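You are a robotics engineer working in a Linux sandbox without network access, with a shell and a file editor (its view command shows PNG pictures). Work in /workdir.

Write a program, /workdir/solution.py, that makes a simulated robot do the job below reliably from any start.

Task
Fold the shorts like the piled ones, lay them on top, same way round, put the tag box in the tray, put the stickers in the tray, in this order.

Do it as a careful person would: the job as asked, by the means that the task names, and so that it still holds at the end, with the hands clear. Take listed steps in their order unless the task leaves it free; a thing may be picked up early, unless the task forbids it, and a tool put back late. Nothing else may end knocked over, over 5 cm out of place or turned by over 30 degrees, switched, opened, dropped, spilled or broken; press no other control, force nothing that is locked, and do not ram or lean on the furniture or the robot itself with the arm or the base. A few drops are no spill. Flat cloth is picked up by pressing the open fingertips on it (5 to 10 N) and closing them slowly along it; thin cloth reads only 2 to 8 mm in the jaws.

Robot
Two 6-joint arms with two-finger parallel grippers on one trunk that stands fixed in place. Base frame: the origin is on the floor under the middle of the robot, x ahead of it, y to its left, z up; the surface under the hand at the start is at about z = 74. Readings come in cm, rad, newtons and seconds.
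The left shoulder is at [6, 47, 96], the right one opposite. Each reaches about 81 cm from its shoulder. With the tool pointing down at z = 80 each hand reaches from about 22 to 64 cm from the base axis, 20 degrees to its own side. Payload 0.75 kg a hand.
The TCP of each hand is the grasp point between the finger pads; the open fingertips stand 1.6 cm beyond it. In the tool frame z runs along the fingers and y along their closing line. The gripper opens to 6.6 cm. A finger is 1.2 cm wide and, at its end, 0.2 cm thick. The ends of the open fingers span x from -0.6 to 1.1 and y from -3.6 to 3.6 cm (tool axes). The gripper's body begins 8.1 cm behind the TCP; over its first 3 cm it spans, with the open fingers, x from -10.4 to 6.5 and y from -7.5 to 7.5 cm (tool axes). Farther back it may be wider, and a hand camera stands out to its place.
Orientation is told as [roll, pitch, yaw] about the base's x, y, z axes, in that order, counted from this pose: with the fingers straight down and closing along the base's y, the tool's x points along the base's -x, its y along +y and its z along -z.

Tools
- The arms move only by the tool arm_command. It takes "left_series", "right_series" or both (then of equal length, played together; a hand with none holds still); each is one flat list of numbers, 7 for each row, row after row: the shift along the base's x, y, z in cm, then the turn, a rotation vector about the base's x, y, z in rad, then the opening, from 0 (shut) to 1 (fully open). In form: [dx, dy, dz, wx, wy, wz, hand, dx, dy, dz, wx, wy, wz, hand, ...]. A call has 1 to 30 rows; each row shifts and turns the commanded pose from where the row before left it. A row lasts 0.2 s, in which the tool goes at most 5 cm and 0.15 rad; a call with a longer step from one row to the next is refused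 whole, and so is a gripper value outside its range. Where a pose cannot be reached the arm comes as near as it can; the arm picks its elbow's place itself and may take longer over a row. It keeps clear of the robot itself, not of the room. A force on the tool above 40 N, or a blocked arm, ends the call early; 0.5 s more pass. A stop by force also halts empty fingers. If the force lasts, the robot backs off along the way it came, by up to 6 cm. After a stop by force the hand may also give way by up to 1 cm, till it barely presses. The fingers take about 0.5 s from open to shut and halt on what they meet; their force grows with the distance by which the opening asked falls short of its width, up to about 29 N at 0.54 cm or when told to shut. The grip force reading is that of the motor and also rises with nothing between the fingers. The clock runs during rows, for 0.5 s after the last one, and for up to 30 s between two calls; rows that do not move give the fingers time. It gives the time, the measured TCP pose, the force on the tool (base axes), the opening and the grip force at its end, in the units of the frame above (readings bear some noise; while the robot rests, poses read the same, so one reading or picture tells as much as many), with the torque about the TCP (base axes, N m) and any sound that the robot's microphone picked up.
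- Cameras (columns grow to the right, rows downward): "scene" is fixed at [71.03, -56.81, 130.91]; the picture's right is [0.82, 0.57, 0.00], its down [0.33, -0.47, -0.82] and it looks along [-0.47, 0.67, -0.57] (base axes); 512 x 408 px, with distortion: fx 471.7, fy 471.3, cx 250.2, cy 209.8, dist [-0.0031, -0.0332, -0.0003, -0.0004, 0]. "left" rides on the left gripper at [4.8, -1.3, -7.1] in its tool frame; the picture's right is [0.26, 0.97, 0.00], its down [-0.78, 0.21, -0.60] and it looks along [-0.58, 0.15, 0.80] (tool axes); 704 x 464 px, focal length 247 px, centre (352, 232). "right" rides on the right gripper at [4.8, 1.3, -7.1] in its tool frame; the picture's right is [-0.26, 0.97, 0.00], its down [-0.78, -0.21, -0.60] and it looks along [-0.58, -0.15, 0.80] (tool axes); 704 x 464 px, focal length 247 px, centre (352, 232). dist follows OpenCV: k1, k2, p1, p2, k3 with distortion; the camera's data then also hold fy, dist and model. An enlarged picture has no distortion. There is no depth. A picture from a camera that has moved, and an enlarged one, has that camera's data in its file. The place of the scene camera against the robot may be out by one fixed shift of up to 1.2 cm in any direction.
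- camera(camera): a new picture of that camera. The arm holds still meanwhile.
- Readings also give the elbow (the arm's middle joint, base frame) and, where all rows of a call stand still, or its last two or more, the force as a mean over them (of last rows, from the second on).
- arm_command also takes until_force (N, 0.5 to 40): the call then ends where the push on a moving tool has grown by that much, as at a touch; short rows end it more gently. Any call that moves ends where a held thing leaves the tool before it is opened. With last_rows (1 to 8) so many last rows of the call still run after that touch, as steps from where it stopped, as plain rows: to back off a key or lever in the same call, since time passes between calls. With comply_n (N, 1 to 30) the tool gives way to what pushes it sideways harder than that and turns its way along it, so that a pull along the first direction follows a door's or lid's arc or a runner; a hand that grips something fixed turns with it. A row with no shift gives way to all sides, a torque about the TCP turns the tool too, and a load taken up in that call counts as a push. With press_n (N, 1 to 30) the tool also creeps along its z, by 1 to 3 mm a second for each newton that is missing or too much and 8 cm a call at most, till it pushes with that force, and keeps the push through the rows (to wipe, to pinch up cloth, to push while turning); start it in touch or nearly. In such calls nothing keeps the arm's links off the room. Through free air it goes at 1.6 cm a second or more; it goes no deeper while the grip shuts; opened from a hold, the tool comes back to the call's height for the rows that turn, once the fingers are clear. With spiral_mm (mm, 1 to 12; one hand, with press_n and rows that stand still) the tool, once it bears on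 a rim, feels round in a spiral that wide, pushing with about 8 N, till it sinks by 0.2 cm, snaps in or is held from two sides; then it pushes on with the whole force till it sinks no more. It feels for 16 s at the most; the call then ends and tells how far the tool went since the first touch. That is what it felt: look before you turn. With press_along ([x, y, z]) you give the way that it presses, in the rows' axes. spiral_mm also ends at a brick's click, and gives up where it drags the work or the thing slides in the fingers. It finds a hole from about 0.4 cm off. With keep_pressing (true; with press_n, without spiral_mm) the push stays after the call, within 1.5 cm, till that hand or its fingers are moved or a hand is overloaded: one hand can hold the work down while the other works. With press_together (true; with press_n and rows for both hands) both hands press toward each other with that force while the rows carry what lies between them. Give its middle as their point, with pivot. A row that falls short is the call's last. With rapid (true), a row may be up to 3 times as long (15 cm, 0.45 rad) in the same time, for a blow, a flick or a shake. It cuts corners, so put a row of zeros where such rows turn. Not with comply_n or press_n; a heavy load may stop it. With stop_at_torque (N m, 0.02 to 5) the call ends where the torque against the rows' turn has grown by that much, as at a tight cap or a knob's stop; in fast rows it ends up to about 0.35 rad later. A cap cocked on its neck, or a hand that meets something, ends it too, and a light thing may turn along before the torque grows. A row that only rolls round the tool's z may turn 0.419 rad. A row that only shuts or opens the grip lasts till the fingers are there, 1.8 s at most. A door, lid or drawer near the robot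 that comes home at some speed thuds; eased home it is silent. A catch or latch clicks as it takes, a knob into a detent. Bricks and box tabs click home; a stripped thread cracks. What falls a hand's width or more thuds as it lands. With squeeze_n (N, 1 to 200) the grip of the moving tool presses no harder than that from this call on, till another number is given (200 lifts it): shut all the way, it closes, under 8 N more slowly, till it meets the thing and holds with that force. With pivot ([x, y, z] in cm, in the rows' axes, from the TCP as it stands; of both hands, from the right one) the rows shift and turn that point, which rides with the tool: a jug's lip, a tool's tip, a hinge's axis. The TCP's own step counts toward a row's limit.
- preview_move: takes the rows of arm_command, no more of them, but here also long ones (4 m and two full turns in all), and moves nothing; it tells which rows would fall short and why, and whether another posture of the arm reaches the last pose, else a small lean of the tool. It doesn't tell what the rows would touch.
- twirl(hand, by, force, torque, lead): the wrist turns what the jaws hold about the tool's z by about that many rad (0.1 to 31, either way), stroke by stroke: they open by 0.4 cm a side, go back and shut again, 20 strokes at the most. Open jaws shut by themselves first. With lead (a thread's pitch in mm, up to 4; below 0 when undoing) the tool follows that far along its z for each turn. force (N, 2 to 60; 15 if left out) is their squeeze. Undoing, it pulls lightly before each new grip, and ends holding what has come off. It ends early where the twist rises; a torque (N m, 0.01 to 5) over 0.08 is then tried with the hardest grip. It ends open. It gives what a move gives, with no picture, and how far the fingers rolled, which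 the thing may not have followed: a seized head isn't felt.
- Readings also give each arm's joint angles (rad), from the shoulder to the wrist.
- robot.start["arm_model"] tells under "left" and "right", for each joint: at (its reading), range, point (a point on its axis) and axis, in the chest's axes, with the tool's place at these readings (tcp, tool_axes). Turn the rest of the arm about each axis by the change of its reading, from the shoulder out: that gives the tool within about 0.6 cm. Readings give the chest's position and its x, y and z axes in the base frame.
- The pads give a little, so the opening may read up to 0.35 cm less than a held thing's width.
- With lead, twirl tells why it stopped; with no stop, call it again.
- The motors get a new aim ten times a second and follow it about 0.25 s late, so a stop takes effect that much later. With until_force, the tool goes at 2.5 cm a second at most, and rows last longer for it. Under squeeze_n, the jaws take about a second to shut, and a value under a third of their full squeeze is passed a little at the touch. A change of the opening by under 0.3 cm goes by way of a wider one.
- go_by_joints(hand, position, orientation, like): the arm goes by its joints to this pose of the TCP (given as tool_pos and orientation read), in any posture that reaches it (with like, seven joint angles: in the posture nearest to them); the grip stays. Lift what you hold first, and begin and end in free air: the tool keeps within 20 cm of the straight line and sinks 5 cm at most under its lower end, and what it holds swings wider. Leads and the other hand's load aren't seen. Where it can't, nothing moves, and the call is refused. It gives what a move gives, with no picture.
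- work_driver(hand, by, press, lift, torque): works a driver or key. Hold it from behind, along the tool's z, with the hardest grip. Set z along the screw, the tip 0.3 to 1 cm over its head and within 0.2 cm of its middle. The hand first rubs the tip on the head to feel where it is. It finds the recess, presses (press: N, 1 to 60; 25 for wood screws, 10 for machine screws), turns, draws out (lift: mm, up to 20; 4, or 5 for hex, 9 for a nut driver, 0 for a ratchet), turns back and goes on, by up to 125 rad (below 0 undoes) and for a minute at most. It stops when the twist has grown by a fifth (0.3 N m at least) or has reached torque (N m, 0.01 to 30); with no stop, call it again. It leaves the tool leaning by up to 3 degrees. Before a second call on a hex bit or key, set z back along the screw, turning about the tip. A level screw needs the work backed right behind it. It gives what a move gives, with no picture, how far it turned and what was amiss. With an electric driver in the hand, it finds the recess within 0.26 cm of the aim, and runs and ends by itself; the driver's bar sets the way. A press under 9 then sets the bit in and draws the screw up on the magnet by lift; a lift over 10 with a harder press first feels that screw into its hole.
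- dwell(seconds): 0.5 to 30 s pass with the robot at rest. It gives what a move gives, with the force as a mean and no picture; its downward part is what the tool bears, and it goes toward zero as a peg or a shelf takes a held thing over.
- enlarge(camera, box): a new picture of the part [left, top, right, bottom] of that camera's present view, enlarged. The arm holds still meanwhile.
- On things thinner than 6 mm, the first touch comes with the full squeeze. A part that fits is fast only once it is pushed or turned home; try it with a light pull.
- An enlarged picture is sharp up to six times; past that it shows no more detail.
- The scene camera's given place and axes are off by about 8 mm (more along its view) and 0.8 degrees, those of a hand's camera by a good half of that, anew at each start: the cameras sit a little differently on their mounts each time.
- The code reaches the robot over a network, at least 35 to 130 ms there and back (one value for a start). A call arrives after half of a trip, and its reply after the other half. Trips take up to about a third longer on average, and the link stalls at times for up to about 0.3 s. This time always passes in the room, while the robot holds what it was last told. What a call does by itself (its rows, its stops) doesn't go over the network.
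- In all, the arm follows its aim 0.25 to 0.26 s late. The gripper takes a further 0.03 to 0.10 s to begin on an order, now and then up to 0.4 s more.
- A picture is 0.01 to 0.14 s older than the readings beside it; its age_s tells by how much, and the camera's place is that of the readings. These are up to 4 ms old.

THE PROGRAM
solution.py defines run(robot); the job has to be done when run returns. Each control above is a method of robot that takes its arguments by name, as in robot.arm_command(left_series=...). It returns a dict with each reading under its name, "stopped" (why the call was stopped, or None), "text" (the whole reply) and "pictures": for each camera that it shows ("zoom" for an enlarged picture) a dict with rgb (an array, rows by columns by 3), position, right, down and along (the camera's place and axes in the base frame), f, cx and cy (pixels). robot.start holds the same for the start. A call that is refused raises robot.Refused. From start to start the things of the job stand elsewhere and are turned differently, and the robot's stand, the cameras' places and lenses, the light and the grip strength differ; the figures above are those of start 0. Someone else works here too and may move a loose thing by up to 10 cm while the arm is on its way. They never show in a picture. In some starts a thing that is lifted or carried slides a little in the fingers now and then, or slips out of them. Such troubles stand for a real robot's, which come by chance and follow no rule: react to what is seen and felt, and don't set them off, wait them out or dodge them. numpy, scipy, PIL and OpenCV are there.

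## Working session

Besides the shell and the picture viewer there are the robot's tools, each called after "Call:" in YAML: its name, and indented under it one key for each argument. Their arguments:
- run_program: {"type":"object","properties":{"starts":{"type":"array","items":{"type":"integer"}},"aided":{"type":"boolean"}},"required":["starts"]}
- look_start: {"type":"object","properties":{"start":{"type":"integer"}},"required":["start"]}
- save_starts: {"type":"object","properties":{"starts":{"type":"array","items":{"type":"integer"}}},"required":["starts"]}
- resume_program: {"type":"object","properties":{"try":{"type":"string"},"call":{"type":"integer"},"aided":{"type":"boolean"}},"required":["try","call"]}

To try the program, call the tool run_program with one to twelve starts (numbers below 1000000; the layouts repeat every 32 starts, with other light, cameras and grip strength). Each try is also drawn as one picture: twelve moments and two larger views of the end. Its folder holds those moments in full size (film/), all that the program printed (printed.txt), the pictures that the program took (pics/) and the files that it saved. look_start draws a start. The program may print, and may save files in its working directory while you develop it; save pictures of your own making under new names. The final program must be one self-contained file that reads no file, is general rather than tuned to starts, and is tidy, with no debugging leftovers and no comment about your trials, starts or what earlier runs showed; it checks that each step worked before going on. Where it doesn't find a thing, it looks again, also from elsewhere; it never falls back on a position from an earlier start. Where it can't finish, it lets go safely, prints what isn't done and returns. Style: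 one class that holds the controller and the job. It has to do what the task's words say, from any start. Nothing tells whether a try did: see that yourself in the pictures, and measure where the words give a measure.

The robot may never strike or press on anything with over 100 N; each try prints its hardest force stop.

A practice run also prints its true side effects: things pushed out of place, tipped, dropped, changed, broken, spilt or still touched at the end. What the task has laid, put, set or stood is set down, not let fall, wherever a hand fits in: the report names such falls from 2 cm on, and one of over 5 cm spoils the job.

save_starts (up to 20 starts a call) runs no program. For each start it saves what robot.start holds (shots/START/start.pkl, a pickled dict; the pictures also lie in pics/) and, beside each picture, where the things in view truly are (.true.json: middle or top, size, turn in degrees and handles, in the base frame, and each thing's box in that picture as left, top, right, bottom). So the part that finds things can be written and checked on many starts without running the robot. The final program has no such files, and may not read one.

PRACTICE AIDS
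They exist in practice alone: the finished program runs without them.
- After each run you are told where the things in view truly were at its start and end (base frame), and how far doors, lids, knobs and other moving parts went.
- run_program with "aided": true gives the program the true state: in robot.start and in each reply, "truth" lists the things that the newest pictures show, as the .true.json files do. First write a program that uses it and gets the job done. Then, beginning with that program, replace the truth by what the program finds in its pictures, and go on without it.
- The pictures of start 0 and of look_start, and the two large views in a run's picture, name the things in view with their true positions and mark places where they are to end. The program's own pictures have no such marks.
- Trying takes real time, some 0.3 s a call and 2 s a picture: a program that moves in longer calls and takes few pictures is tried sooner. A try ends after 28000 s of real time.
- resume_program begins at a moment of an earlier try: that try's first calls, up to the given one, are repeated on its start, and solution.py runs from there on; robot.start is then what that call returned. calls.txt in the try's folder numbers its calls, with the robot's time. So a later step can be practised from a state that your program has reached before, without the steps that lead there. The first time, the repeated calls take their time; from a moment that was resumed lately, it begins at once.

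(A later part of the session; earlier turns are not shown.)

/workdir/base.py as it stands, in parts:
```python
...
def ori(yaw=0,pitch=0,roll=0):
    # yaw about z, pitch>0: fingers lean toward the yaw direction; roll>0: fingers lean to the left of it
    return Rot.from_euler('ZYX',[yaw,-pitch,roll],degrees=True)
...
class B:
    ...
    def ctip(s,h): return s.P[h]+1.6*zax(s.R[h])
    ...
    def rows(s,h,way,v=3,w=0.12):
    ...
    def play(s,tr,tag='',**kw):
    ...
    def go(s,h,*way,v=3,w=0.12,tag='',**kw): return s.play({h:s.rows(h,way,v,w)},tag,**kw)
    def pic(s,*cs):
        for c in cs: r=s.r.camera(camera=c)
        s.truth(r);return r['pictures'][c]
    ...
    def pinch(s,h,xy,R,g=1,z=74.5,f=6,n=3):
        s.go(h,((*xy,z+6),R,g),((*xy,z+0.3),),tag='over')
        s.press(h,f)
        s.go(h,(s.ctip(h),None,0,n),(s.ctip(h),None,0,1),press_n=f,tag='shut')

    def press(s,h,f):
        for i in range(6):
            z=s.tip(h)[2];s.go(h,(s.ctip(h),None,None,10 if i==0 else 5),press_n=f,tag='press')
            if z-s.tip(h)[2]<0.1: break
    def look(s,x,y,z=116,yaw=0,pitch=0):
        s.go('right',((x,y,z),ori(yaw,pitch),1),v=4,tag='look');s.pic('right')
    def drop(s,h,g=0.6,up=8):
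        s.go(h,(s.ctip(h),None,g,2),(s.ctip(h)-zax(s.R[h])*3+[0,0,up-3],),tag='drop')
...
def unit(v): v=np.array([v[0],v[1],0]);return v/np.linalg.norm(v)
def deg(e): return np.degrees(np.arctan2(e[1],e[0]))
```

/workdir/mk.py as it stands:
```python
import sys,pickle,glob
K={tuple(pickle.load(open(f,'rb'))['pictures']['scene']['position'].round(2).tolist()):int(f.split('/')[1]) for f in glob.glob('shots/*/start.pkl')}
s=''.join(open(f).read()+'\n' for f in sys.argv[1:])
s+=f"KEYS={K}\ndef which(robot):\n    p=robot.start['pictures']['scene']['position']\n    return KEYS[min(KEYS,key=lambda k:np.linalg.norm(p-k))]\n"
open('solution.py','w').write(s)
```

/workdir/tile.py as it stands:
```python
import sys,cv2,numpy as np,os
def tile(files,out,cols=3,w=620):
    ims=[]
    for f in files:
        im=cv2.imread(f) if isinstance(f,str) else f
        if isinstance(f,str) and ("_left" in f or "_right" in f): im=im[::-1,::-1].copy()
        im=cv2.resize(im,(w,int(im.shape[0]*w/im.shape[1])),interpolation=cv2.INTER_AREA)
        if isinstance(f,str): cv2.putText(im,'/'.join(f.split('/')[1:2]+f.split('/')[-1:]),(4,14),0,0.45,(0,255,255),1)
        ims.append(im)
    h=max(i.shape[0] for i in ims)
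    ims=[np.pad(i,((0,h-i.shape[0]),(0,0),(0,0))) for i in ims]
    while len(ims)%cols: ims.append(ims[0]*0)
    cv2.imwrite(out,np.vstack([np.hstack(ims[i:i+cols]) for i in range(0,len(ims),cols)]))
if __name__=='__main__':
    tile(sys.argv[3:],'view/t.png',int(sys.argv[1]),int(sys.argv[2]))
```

Call:
resume_program:
  try: "007_start22"
  call: 19
  aided: true

```text
start 22: the program ran to its end; ended at 89 s after 23 calls; force stops 0; side effects: none; picture: runs/012_start22/film.png
truly, at the start (base frame, cm): red shorts middle [43.8, -33.0, 74.3], its own corners (two of the hem, then the upper outer ends) [[20.0, -1.3, 74.6], [20.0, -64.7, 74.6], [68.0, -52.8, 74.7], [67.9, -13.5, 75.1]], the middle of its top edge [68.0, -33.0, 74.2], 100% lying open; tag box middle [27.6, 18.5, 75.4], turned -67.0 degrees; order tray top [43.0, 11.0, 74.4], turned -90.0 degrees; stickers middle [28.9, 4.6, 75.3], turned 87.0 degrees; tray middle [43.0, 11.0, 76.0], turned -90.0 degrees
truly, at the end (base frame, cm): red shorts middle [39.7, -44.0, 75.1], its own corners (two of the hem, then the upper outer ends) [[55.6, -52.0, 75.8], [55.8, -52.8, 74.2], [40.8, -47.5, 78.0], [43.0, -60.4, 74.9]], the middle of its top edge [26.8, -57.2, 78.1], 31% lying open; tag box middle [27.6, 18.5, 75.4], turned -67.0 degrees; order tray top [43.0, 11.0, 74.4], turned -90.0 degrees; stickers middle [28.9, 4.6, 75.3], turned 87.0 degrees; tray middle [43.0, 11.0, 76.0], turned -90.0 degrees
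```

```bash
cd /workdir; d=$(ls -d runs/* | tail -1); cut -c1-200 $d/log.txt | uniq ;  python3 tile.py 4 480 $(ls $d/pics/*.png | tail -7)
```

```text
48.4  l tip [49.68 26.1  98.15] cmd [50. 26. 98.] F [-9.0, 0.3, -1.4] w 6.59 g 0.1 
52.1  r tip [ 63.22 -42.35  74.71] cmd [ 64.  -42.5  75. ] F [-10.2, -1.3, 2.3] w 6.59 g 0.0 
54.7 press r tip [ 63.62 -42.33  74.63] cmd [ 64.  -42.5  75. ] F [-6.5, -0.5, 6.8] w 6.59 g 0.1 
61.3 slide r tip [46.2 -8.3 74.5] cmd [45.17 -7.75 74.64] F [7.6, 3.2, 8.2] w 6.59 g 0.1 
62.1 slide r tip [45.09 -7.68 74.48] cmd [44.   -7.   74.64] F [3.9, 0.1, 8.1] w 6.59 g 0.0 
63.6 drop r tip [43.22 -7.63 80.14] cmd [43.98 -7.26 82.46] F [0.8, 0.7, -4.2] w 6.59 g 0.1 
66.8 look r tip [ 30.01 -27.52 110.97] cmd [ 30. -28. 112.] F [1.0, 0.5, -3.3] w 6.59 g 0.0 
   T [44.6, -25.8, 74.6] 77.1 [[56.1, -52.1, 75.8], [56.1, -52.8, 74.2], [55.4, -3.5, 74.4], [54.8, -4.5, 76.3]] 0.51 [36.6, 0.5, 75.3]
69.5  r tip [44.56 -5.4  86.63] cmd [45.   -5.25 87.32] F [-8.0, -10.3, -1.2] w 6.59 g 0.0 
71.1 over r tip [44.84 -5.07 75.08] cmd [45.   -5.25 75.3 ] F [0.5, 0.5, 2.8] w 6.59 g 0.1 
73.8 press r tip [44.91 -5.01 74.37] cmd [45.   -5.25 75.3 ] F [-4.4, -4.3, 11.0] w 6.59 g 0.2 
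75.4 press r tip [44.91 -5.01 74.37] cmd [45.   -5.25 74.37] F [-2.5, -3.8, 11.1] w 6.59 g 0.0 
77.5 shut r tip [45.23 -5.04 74.45] cmd [45.   -5.25 74.37] F [0.9, -0.2, 5.0] w 2.11 g 3.8 stopped in row 2 (right hand): the held thing left the tool; the commanded pose is now the measured one stop
   T [44.9, -23.9, 74.6] 77.3 [[55.5, -50.5, 75.8], [55.6, -51.3, 74.2], [54.5, -1.9, 74.2], [54.4, -2.7, 75.6]] 0.48 [39.7, 1.9, 74.9]
81.3  r tip [ 39.   -30.82  83.67] cmd [ 38.85 -31.28  83.45] F [8.0, 3.5, -3.7] w 0.89 g 21.6 
   T [42.9, -31.7, 76.9] 86.4 [[55.4, -50.3, 75.8], [55.5, -51.1, 74.2], [44.7, -26.3, 79.9], [46.8, -27.0, 83.6]] 0.3 [34.1, -24.3, 82.9]
84.7  r tip [ 34.06 -52.1   77.59] cmd [ 33.65 -52.65  76.45] F [2.7, 0.8, 3.0] w 0.89 g 21.9 
86.6 drop r tip [ 33.42 -52.06  84.76] cmd [ 33.61 -52.67  84.45] F [-0.1, -1.1, -4.6] w 5.32 g 0.1 
89.3 look r tip [ 30.28 -41.61 112.69] cmd [ 30. -42. 112.] F [-3.9, -1.9, -5.2] w 6.59 g 0.1 
   T [39.7, -44.0, 75.1] 79.0 [[55.6, -52.0, 75.8], [55.8, -52.8, 74.2], [40.8, -47.5, 78.0], [43.0, -60.4, 74.9]] 0.31 [26.8, -57.2, 78.1]
```

View /workdir/view/t.png

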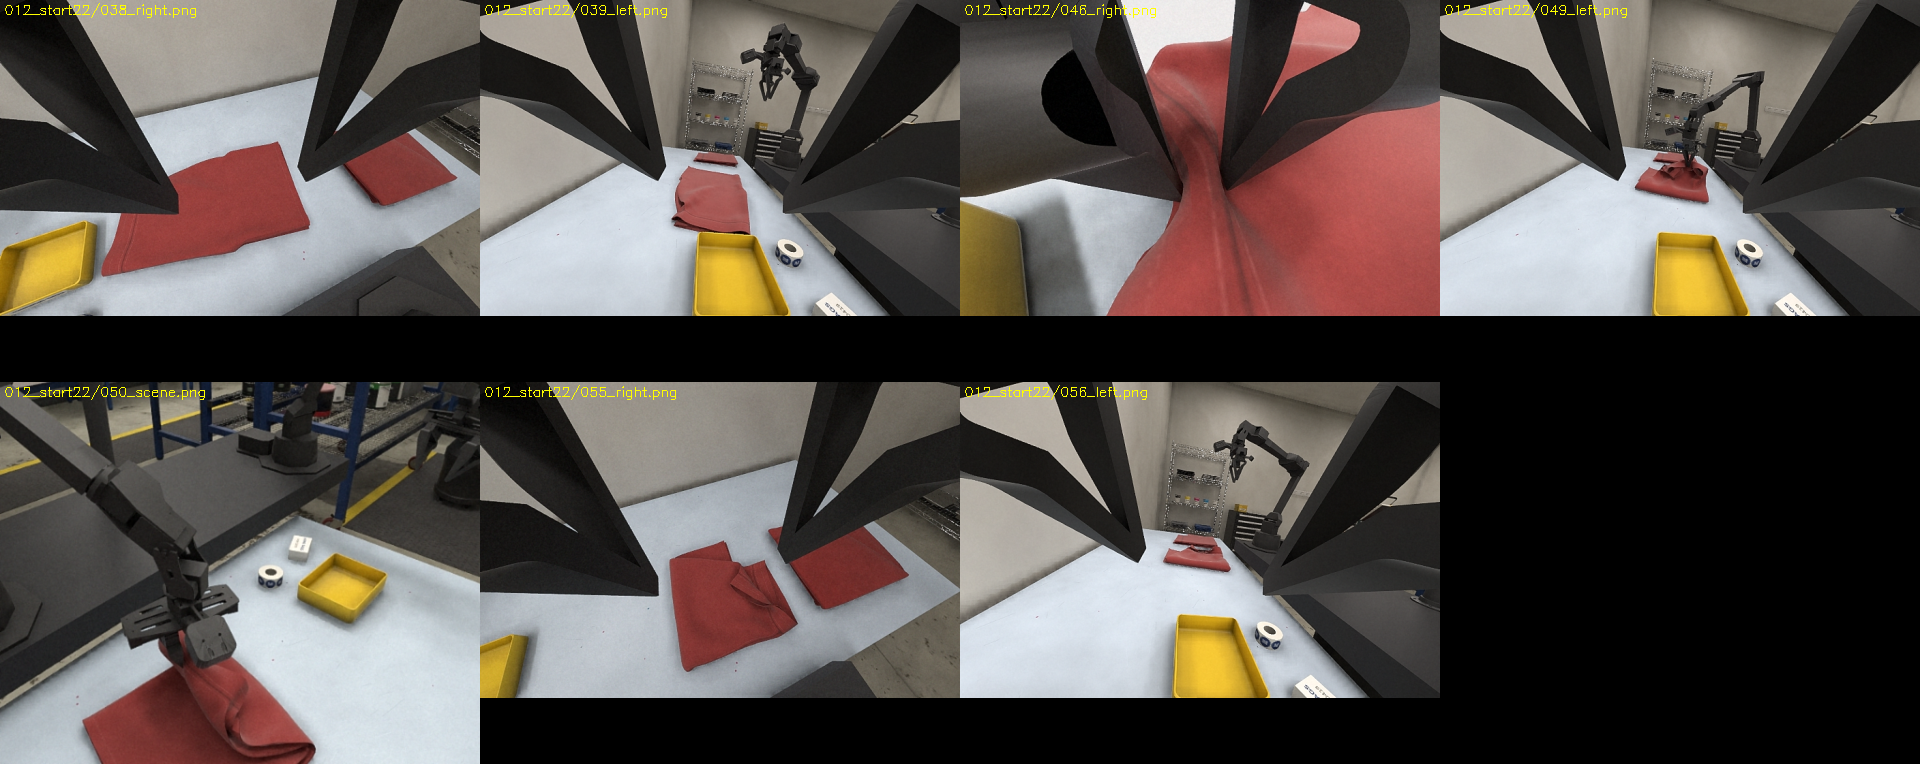

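```bash
cd /workdir; tail -2 runs/012_start22/calls.txt; cat > e7.py <<'E'
def run(robot):
    b=B(robot);h='right'
    b.go('left',((58,8,90),ori(-112,55)),v=4)
    a=unit([0.22,1]);e=np.array([a[1],-a[0],0]);Z=np.array([0,0,1.])
    f=np.array([55.7,-52.4,75])+20.5*a-16.5*e
    p=f-3.3*a;R=ori(deg(e))
    b.go(h,(p+[0,0,12],R,1),v=4);b.pic('right');b.pinch(h,p[:2],R,g=1,z=76,f=8);b.go(h,(b.ctip(h),None,0,2));b.pic('right','left')
    p=b.ctip(h)
    for z,d in((7,1),(14,5),(22,11),(32,16)):
        b.go(h,(p+z*Z-d*a,),v=1.5);b.pic('left','scene')
    b.go(h,(p+26*Z-16*a,),(p+17*Z-9*a,),(p+8*Z,),(p+2*Z+10*a,),v=1.5)
    b.drop(h,0.8);b.look(30,-32,112);b.pic('left')
E
python3 mk.py base.py e7.py
```

```text
41 89.4 s camera
42 89.5 s camera
```

Call:
resume_program:
  try: "012_start22"
  call: 41
  aided: true

```text
start 22: the program ran to its end; ended at 121 s after 27 calls; force stops 0; side effects: none; picture: runs/013_start22/film.png
truly, at the start (base frame, cm): red shorts middle [43.8, -33.0, 74.3], its own corners (two of the hem, then the upper outer ends) [[20.0, -1.3, 74.6], [20.0, -64.7, 74.6], [68.0, -52.8, 74.7], [67.9, -13.5, 75.1]], the middle of its top edge [68.0, -33.0, 74.2], 100% lying open; tag box middle [27.6, 18.5, 75.4], turned -67.0 degrees; order tray top [43.0, 11.0, 74.4], turned -90.0 degrees; stickers middle [28.9, 4.6, 75.3], turned 87.0 degrees; tray middle [43.0, 11.0, 76.0], turned -90.0 degrees
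truly, at the end (base frame, cm): red shorts middle [43.6, -32.5, 75.8], its own corners (two of the hem, then the upper outer ends) [[45.9, -34.6, 74.1], [43.4, -34.5, 74.1], [48.6, -47.7, 77.0], [48.9, -48.7, 74.3]], the middle of its top edge [30.9, -46.3, 76.1], 24% lying open; tag box middle [27.6, 18.5, 75.4], turned -67.0 degrees; order tray top [43.0, 11.0, 74.4], turned -90.0 degrees; stickers middle [28.9, 4.6, 75.3], turned 87.0 degrees; tray middle [43.0, 11.0, 76.0], turned -90.0 degrees
```

```bash
cd /workdir; d=$(ls -d runs/* | tail -1); cut -c1-200 $d/log.txt | uniq ;  python3 tile.py 5 390 $(ls $d/pics/*.png | tail -13)
```

```text
91.4  l tip [57.74  8.44 89.56] cmd [58.  8. 90.] F [-14.4, 4.5, 1.2] w 6.59 g 0.1 
93.5  r tip [ 42.7  -32.43  86.91] cmd [ 43.28 -32.06  87.  ] F [-4.7, -1.3, 0.6] w 6.59 g 0.1 
   T [39.7, -44.0, 75.1] 79.0 [[55.6, -52.0, 75.8], [55.8, -52.8, 74.2], [40.8, -47.5, 78.0], [43.0, -60.4, 74.9]] 0.31 [26.8, -57.2, 78.1]
95.0 over r tip [ 43.35 -32.06  76.65] cmd [ 43.28 -32.06  76.3 ] F [0.5, 0.9, 3.0] w 6.59 g 0.1 
97.6 press r tip [ 43.4  -31.96  74.75] cmd [ 43.28 -32.06  76.3 ] F [-2.2, -0.6, 11.5] w 6.59 g 0.1 
99.1 press r tip [ 43.39 -31.96  74.76] cmd [ 43.28 -32.06  74.75] F [-2.3, -0.1, 9.6] w 6.59 g 0.2 
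101.1 shut r tip [ 43.47 -32.08  74.85] cmd [ 43.28 -32.06  74.76] F [-0.5, -0.2, 9.6] w 0.92 g 21.8 
102.1  r tip [ 43.47 -32.07  74.86] cmd [ 43.28 -32.06  74.85] F [-2.2, -1.6, 10.1] w 0.89 g 21.9 
   T [40.4, -42.1, 75.0] 78.9 [[56.1, -50.6, 75.7], [56.2, -51.3, 74.2], [41.3, -45.0, 77.7], [43.4, -58.6, 74.7]] 0.3 [27.8, -55.2, 78.2]
103.8  r tip [ 42.66 -33.09  80.41] cmd [ 43.07 -33.03  81.85] F [4.1, 1.8, -4.7] w 0.62 g 16.3 
   T [40.2, -41.9, 75.9] 82.1 [[56.3, -49.0, 75.5], [56.5, -49.7, 74.2], [41.3, -44.9, 77.9], [43.5, -58.3, 74.7]] 0.29 [27.8, -55.1, 78.2]
105.7  r tip [ 42.07 -37.01  87.45] cmd [ 42.21 -36.94  88.85] F [3.3, 1.6, -4.6] w 0.62 g 16.0 
   T [40.2, -42.3, 78.6] 89.0 [[56.5, -44.8, 75.1], [56.6, -45.2, 74.2], [42.1, -45.4, 78.8], [43.3, -58.1, 74.6]] 0.23 [27.7, -53.9, 78.2]
107.8  r tip [ 40.75 -42.77  95.47] cmd [ 40.92 -42.8   96.85] F [0.1, 0.2, -6.3] w 0.62 g 15.8 
   T [39.8, -44.1, 83.8] 96.8 [[47.5, -38.6, 74.3], [47.2, -38.7, 74.1], [43.7, -57.2, 76.5], [43.6, -57.2, 74.1]] 0.18 [26.7, -52.6, 76.4]
110.1  r tip [ 40.03 -47.55 105.46] cmd [ 39.84 -47.68 106.85] F [1.5, -0.2, -6.7] w 0.62 g 16.6 
   T [39.8, -47.5, 93.2] 106.8 [[45.2, -43.6, 84.1], [43.2, -42.8, 83.2], [43.8, -59.1, 83.6], [45.8, -56.1, 79.3]] 0.12 [30.2, -50.9, 78.3]
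116.6  r tip [ 45.36 -22.8   76.43] cmd [ 45.43 -22.29  76.85] F [-6.0, -4.6, 1.9] w 0.62 g 16.1 
118.7 drop r tip [ 45.08 -22.75  83.15] cmd [ 45.43 -22.29  84.85] F [0.0, 0.4, -5.1] w 5.32 g 0.0 
121.1 look r tip [ 30.53 -31.85 111.08] cmd [ 30. -32. 112.] F [1.3, 1.0, -3.5] w 6.59 g 0.0 
   T [43.6, -32.5, 75.8] 79.4 [[45.9, -34.6, 74.1], [43.4, -34.5, 74.1], [48.6, -47.7, 77.0], [48.9, -48.7, 74.3]] 0.24 [30.9, -46.3, 76.1]
```

View /workdir/view/t.png

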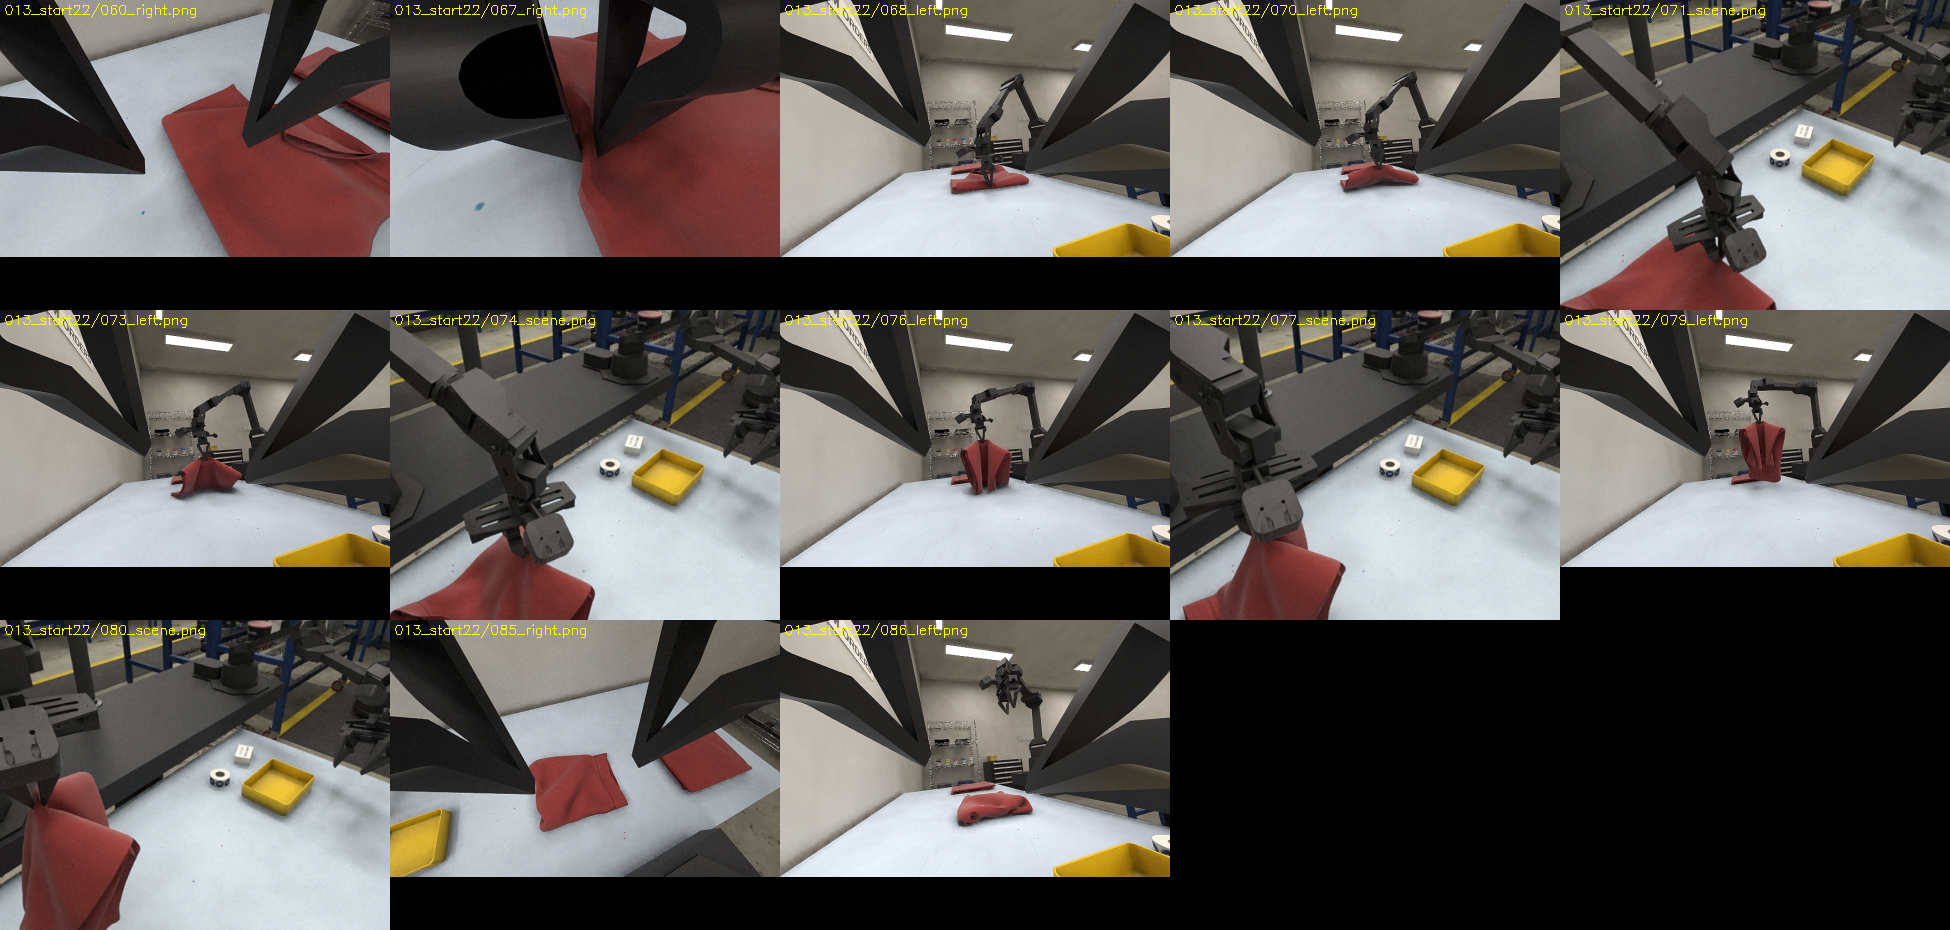

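```bash
cd /workdir; grep " T " runs/007_start{14,26}/log.txt | uniq | cut -c14-; cat >> base.py <<'E'
Z=np.array([0,0,1.])
def both(b,l,r,**kw): return b.play({'left':b.rows('left',l,5,.14),'right':b.rows('right',r,5,.14)},**kw)
def slide(b,h,pts,R,g=1,f=4,z=75):
    p=np.array([*pts[0][:2],z]);b.go(h,(p+8*Z,R,g),(p,),v=4);b.press(h,f);z=b.ctip(h)[2]
    b.go(h,*[((*q[:2],z),) for q in pts[1:]],v=1.5,press_n=f,tag='slide');b.drop(h,g)
E
cat > e8.py <<'E'
def run(robot):
    b=B(robot);h='right'
    C=lambda i:np.array(b.T['own_corners'][i]);N=lambda:np.array(b.T['neck'])
    b.go('left',((42,22,98),ori(-90,30)),v=4)
    slide(b,h,[(46,-39),(52,-9.5)],ori(90))
    b.look(30,-20,112)
    e=unit(C(2)-N());a=np.array([-e[1],e[0],0])
    f=N()-27.5*a;f[2]=75
    pl,pr=f+5*e,f+23.5*e;RL,RR=ori(deg(e),35),ori(deg(-e),15)
    b.go(h,(pr+12*Z,RR,1),v=4);b.go('left',(pl+12*Z,RL,1),v=4)
    both(b,[(pl,)],[(pr,)])
    for i in range(2): both(b,[(b.ctip('left'),None,None,8)],[(b.ctip(h),None,None,8)],press_n=8)
    both(b,[(b.ctip('left'),None,0,3)],[(b.ctip(h),None,0,3)],press_n=8)
    both(b,[(b.ctip('left'),None,0,2)],[(b.ctip(h),None,0,2)])
    def mv(*L): both(b,[(pl+d*a+z*Z,None,None,n) for d,z,n in L],[(pr+d*a+z*Z,None,None,n) for d,z,n in L]);b.pic('scene')
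    mv((1,12,8));mv((4,25,8));mv((2,20,4),(-5,13,6));mv((-13,6,7),(-20,2,6))
    both(b,[(b.ctip('left'),None,.7,3),(b.ctip('left')+[0,3,10],)],[(b.ctip(h),None,.7,3),(b.ctip(h)+10*Z,)])
    b.go('left',((42,22,98),ori(-90,30)),v=4)
    b.look(30,-20,108);b.pic('left','scene')
E
python3 mk.py base.py e8.py
```

```text
t14/log.txt:   T [48.8, -38.0, 74.3] 75.8 [[25.0, -6.3, 74.6], [25.0, -69.7, 74.6], [73.0, -57.8, 74.7], [72.9, -18.5, 75.1]] 1.0 [73.0, -38.0, 74.2]
t14/log.txt:   T [48.3, -41.3, 74.9] 86.7 [[27.0, -37.6, 86.7], [25.2, -69.5, 74.4], [72.5, -57.2, 74.5], [71.9, -30.7, 75.4]] 0.77 [72.4, -37.3, 74.2]
t14/log.txt:   T [44.9, -51.4, 74.5] 76.7 [[25.6, -69.2, 76.3], [26.2, -74.6, 74.2], [71.1, -55.5, 74.5], [67.5, -44.4, 75.4]] 0.57 [65.6, -36.3, 74.2]
t14/log.txt:   T [45.7, -51.3, 74.5] 76.4 [[25.7, -68.3, 76.3], [26.1, -74.5, 74.2], [71.7, -56.5, 74.5], [67.8, -45.3, 75.2]] 0.58 [67.1, -37.2, 74.2]
t14/log.txt:   T [49.7, -52.8, 74.6] 77.7 [[27.8, -65.2, 76.2], [25.8, -73.8, 74.2], [73.6, -62.2, 74.5], [71.5, -55.7, 77.1]] 0.57 [73.6, -42.5, 74.2]
t26/log.txt:   T [48.8, -38.0, 74.3] 75.8 [[25.0, -6.3, 74.6], [25.0, -69.7, 74.6], [73.0, -57.8, 74.7], [72.9, -18.5, 75.1]] 1.0 [73.0, -38.0, 74.2]
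t26/log.txt:   T [50.5, -41.6, 76.4] 97.8 [[41.1, -38.1, 96.4], [25.2, -69.5, 74.4], [72.4, -57.4, 74.5], [72.7, -18.5, 75.1]] 0.74 [72.5, -37.7, 74.2]
t26/log.txt:   T [46.9, -52.4, 74.5] 76.3 [[25.9, -70.4, 75.5], [21.7, -69.8, 74.3], [70.1, -59.6, 74.5], [72.1, -53.9, 75.1]] 0.53 [70.2, -39.6, 74.2]
t26/log.txt:   T [47.8, -52.8, 74.5] 76.2 [[26.4, -70.1, 75.5], [22.2, -69.5, 74.3], [70.8, -60.6, 74.5], [72.5, -54.4, 75.3]] 0.53 [71.6, -40.7, 74.1]
t26/log.txt:   T [49.1, -54.0, 74.6] 77.9 [[27.0, -69.9, 75.5], [22.8, -69.1, 74.3], [71.6, -62.5, 74.4], [71.1, -60.5, 76.7]] 0.52 [73.7, -43.1, 74.8]
```

Call:
resume_program:
  try: "007_start22"
  call: 19
  aided: true

```text
start 22: the program ran to its end; ended at 114 s after 29 calls; force stops 0; side effects: none; picture: runs/014_start22/film.png
truly, at the start (base frame, cm): red shorts middle [43.8, -33.0, 74.3], its own corners (two of the hem, then the upper outer ends) [[20.0, -1.3, 74.6], [20.0, -64.7, 74.6], [68.0, -52.8, 74.7], [67.9, -13.5, 75.1]], the middle of its top edge [68.0, -33.0, 74.2], 100% lying open; tag box middle [27.6, 18.5, 75.4], turned -67.0 degrees; order tray top [43.0, 11.0, 74.4], turned -90.0 degrees; stickers middle [28.9, 4.6, 75.3], turned 87.0 degrees; tray middle [43.0, 11.0, 76.0], turned -90.0 degrees
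truly, at the end (base frame, cm): red shorts middle [38.5, -15.2, 75.3], its own corners (two of the hem, then the upper outer ends) [[40.3, -34.4, 74.1], [33.8, -18.0, 74.1], [55.9, -19.0, 74.4], [53.6, -22.2, 76.3]], the middle of its top edge [53.7, -3.4, 76.7], 33% lying open; tag box middle [27.6, 18.5, 75.4], turned -67.0 degrees; order tray top [43.0, 11.0, 74.4], turned -90.0 degrees; stickers middle [28.9, 4.6, 75.3], turned 87.0 degrees; tray middle [43.0, 11.0, 76.0], turned -90.0 degrees
```

```bash
cd /workdir; d=$(ls -d runs/* | tail -1); cut -c1-200 $d/log.txt | uniq ;  python3 tile.py 4 480 $(ls $d/pics/*.png | tail -8)
```

```text
48.0  l tip [41.58 21.96 98.45] cmd [42. 22. 98.] F [-6.8, 1.3, -1.7] w 6.59 g 0.1 
51.8  r tip [ 45.81 -38.95  75.39] cmd [ 46. -39.  75.] F [2.1, 0.8, 2.0] w 6.59 g 0.1 
54.3 press r tip [ 45.89 -38.94  74.46] cmd [ 46. -39.  75.] F [-2.6, 0.2, 7.8] w 6.59 g 0.0 
55.9 press r tip [ 45.88 -38.93  74.45] cmd [ 46.   -39.    74.46] F [-0.8, -1.1, 7.5] w 6.59 g 0.2 
60.7 slide r tip [ 52.3  -10.35  74.44] cmd [52.   -9.5  74.45] F [-10.2, -10.0, 7.3] w 6.59 g 0.1 
62.2 drop r tip [ 51.28 -10.11  79.85] cmd [51.96 -9.53 82.44] F [2.9, 2.1, -4.6] w 6.59 g 0.0 
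65.6 look r tip [ 30.18 -19.74 110.9 ] cmd [ 30. -20. 112.] F [1.8, 1.5, -3.1] w 6.59 g 0.1 
   T [51.6, -18.1, 74.6] 77.2 [[29.3, -35.5, 76.0], [28.6, -36.1, 74.2], [75.4, -23.4, 74.3], [74.3, -23.1, 76.4]] 0.5 [75.3, -4.3, 75.4]
69.0  r tip [ 47.29 -28.31  86.67] cmd [ 47.92 -27.94  87.  ] F [-7.0, -2.4, -0.1] w 6.59 g 0.1 
71.4  l tip [47.57 -8.84 86.49] cmd [47.83 -9.44 87.  ] F [-9.4, 8.7, 0.7] w 6.59 g 0.0 
72.6  l tip [47.69 -9.5  75.58] cmd [47.83 -9.44 75.  ] F [1.6, -1.5, 4.8] w 6.59 g 0.0 
72.6  r tip [ 47.67 -28.11  75.01] cmd [ 47.92 -27.94  75.  ] F [-0.2, -0.1, 2.8] w 6.59 g 0.0 
74.8  l tip [ 48.35 -10.33  75.5 ] cmd [47.83 -9.44 75.  ] F [-8.3, 8.9, 10.8] w 6.59 g 0.1 
74.8  r tip [ 47.95 -27.93  74.68] cmd [ 47.92 -27.94  75.  ] F [-3.4, -1.5, 10.2] w 6.56 g 0.0 
77.0  l tip [ 48.49 -10.6   75.48] cmd [47.83 -9.44 75.47] F [-8.0, 9.3, 11.0] w 6.59 g 0.2 
77.0  r tip [ 47.97 -27.91  74.68] cmd [ 47.92 -27.94  74.67] F [-4.0, -3.2, 11.6] w 6.56 g 0.0 
83.3  l tip [ 48.27 -10.94  75.33] cmd [47.83 -9.44 75.45] F [1.8, -1.6, 8.5] w 0.86 g 22.8  left hand out of reach, approached as far as the arm can: row 3 (row 3: joint 2 at its end (1 is at the sho
83.3  r tip [ 47.95 -27.78  74.54] cmd [ 47.92 -27.94  74.67] F [-3.1, -2.3, 10.9] w 0.38 g 21.7  left hand out of reach, approached as far as the arm can: row 3 (row 3: joint 2 at its end (1 is at th
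84.5  l tip [ 48.31 -11.12  75.36] cmd [ 48.27 -10.94  75.33] F [5.9, -4.8, 7.5] w 0.78 g 22.3 
84.5  r tip [ 47.95 -27.78  74.54] cmd [ 47.95 -27.78  74.54] F [-3.6, -1.1, 11.2] w 0.38 g 21.9 
86.7  l tip [47.54 -9.65 83.35] cmd [48.83 -9.44 87.  ] F [8.3, -11.5, -6.5] w 0.68 g 22.8 
86.7  r tip [ 47.83 -27.43  85.05] cmd [ 48.92 -27.94  87.  ] F [0.4, 2.8, -5.3] w 0.27 g 22.0 
   T [51.2, -17.5, 76.8] 86.6 [[34.8, -35.4, 74.8], [32.4, -34.0, 74.2], [71.3, -23.0, 74.4], [69.8, -23.4, 76.6]] 0.4 [71.1, -4.7, 76.2]
88.9  l tip [51.   -9.55 97.6 ] cmd [ 51.83  -9.42 100.  ] F [-12.8, 10.3, -3.1] w 0.7 g 21.1 
88.9  r tip [ 51.29 -27.34  98.8 ] cmd [ 51.92 -27.92 100.  ] F [-6.3, -0.5, -3.7] w 0.27 g 21.8 
   T [52.3, -15.4, 85.6] 100.3 [[49.3, -34.8, 82.4], [38.1, -18.7, 74.2], [62.1, -21.6, 74.3], [61.6, -23.6, 75.4]] 0.2 [64.2, -5.0, 75.3]
91.5  l tip [41.71 -9.47 84.8 ] cmd [42.83 -9.47 88.  ] F [7.9, -11.5, -4.9] w 0.68 g 21.8 
91.5  r tip [ 42.32 -27.45  86.67] cmd [ 42.92 -27.97  88.  ] F [7.7, 6.3, -2.1] w 0.27 g 21.9 
   T [46.9, -15.8, 77.3] 88.1 [[45.1, -35.3, 74.1], [37.8, -18.2, 74.2], [62.5, -21.6, 74.4], [61.3, -24.5, 76.2]] 0.26 [62.9, -5.2, 76.3]
95.1  l tip [27.93 -9.68 76.55] cmd [27.83 -9.55 77.  ] F [1.7, -5.2, 3.7] w 0.7 g 22.1 
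95.1  r tip [ 27.54 -27.84  76.56] cmd [ 27.92 -28.05  77.  ] F [3.4, 4.2, -0.8] w 0.27 g 21.8 
   T [38.5, -15.1, 75.3] 78.0 [[40.3, -34.4, 74.1], [33.8, -18.0, 74.1], [55.8, -19.1, 74.4], [53.4, -22.1, 76.4]] 0.32 [53.7, -3.4, 76.8]
107.6  l tip [27.44 -6.11 84.47] cmd [27.83 -6.55 87.  ] F [3.4, -6.7, -5.5] w 4.62 g 0.0 
107.6  r tip [ 27.14 -28.15  85.89] cmd [ 27.92 -28.05  87.  ] F [0.5, 0.8, -6.0] w 4.59 g 0.1 
110.0  l tip [41.64 22.25 96.49] cmd [42. 22. 98.] F [-3.2, 1.6, -2.8] w 4.62 g 0.1 
113.3 look r tip [ 29.76 -20.17 107.15] cmd [ 30. -20. 108.] F [-3.8, -4.9, -4.0] w 6.59 g 0.0 
   T [38.5, -15.2, 75.3] 78.0 [[40.3, -34.4, 74.1], [33.8, -18.0, 74.1], [55.9, -19.0, 74.4], [53.6, -22.2, 76.3]] 0.33 [53.7, -3.4, 76.7]
```

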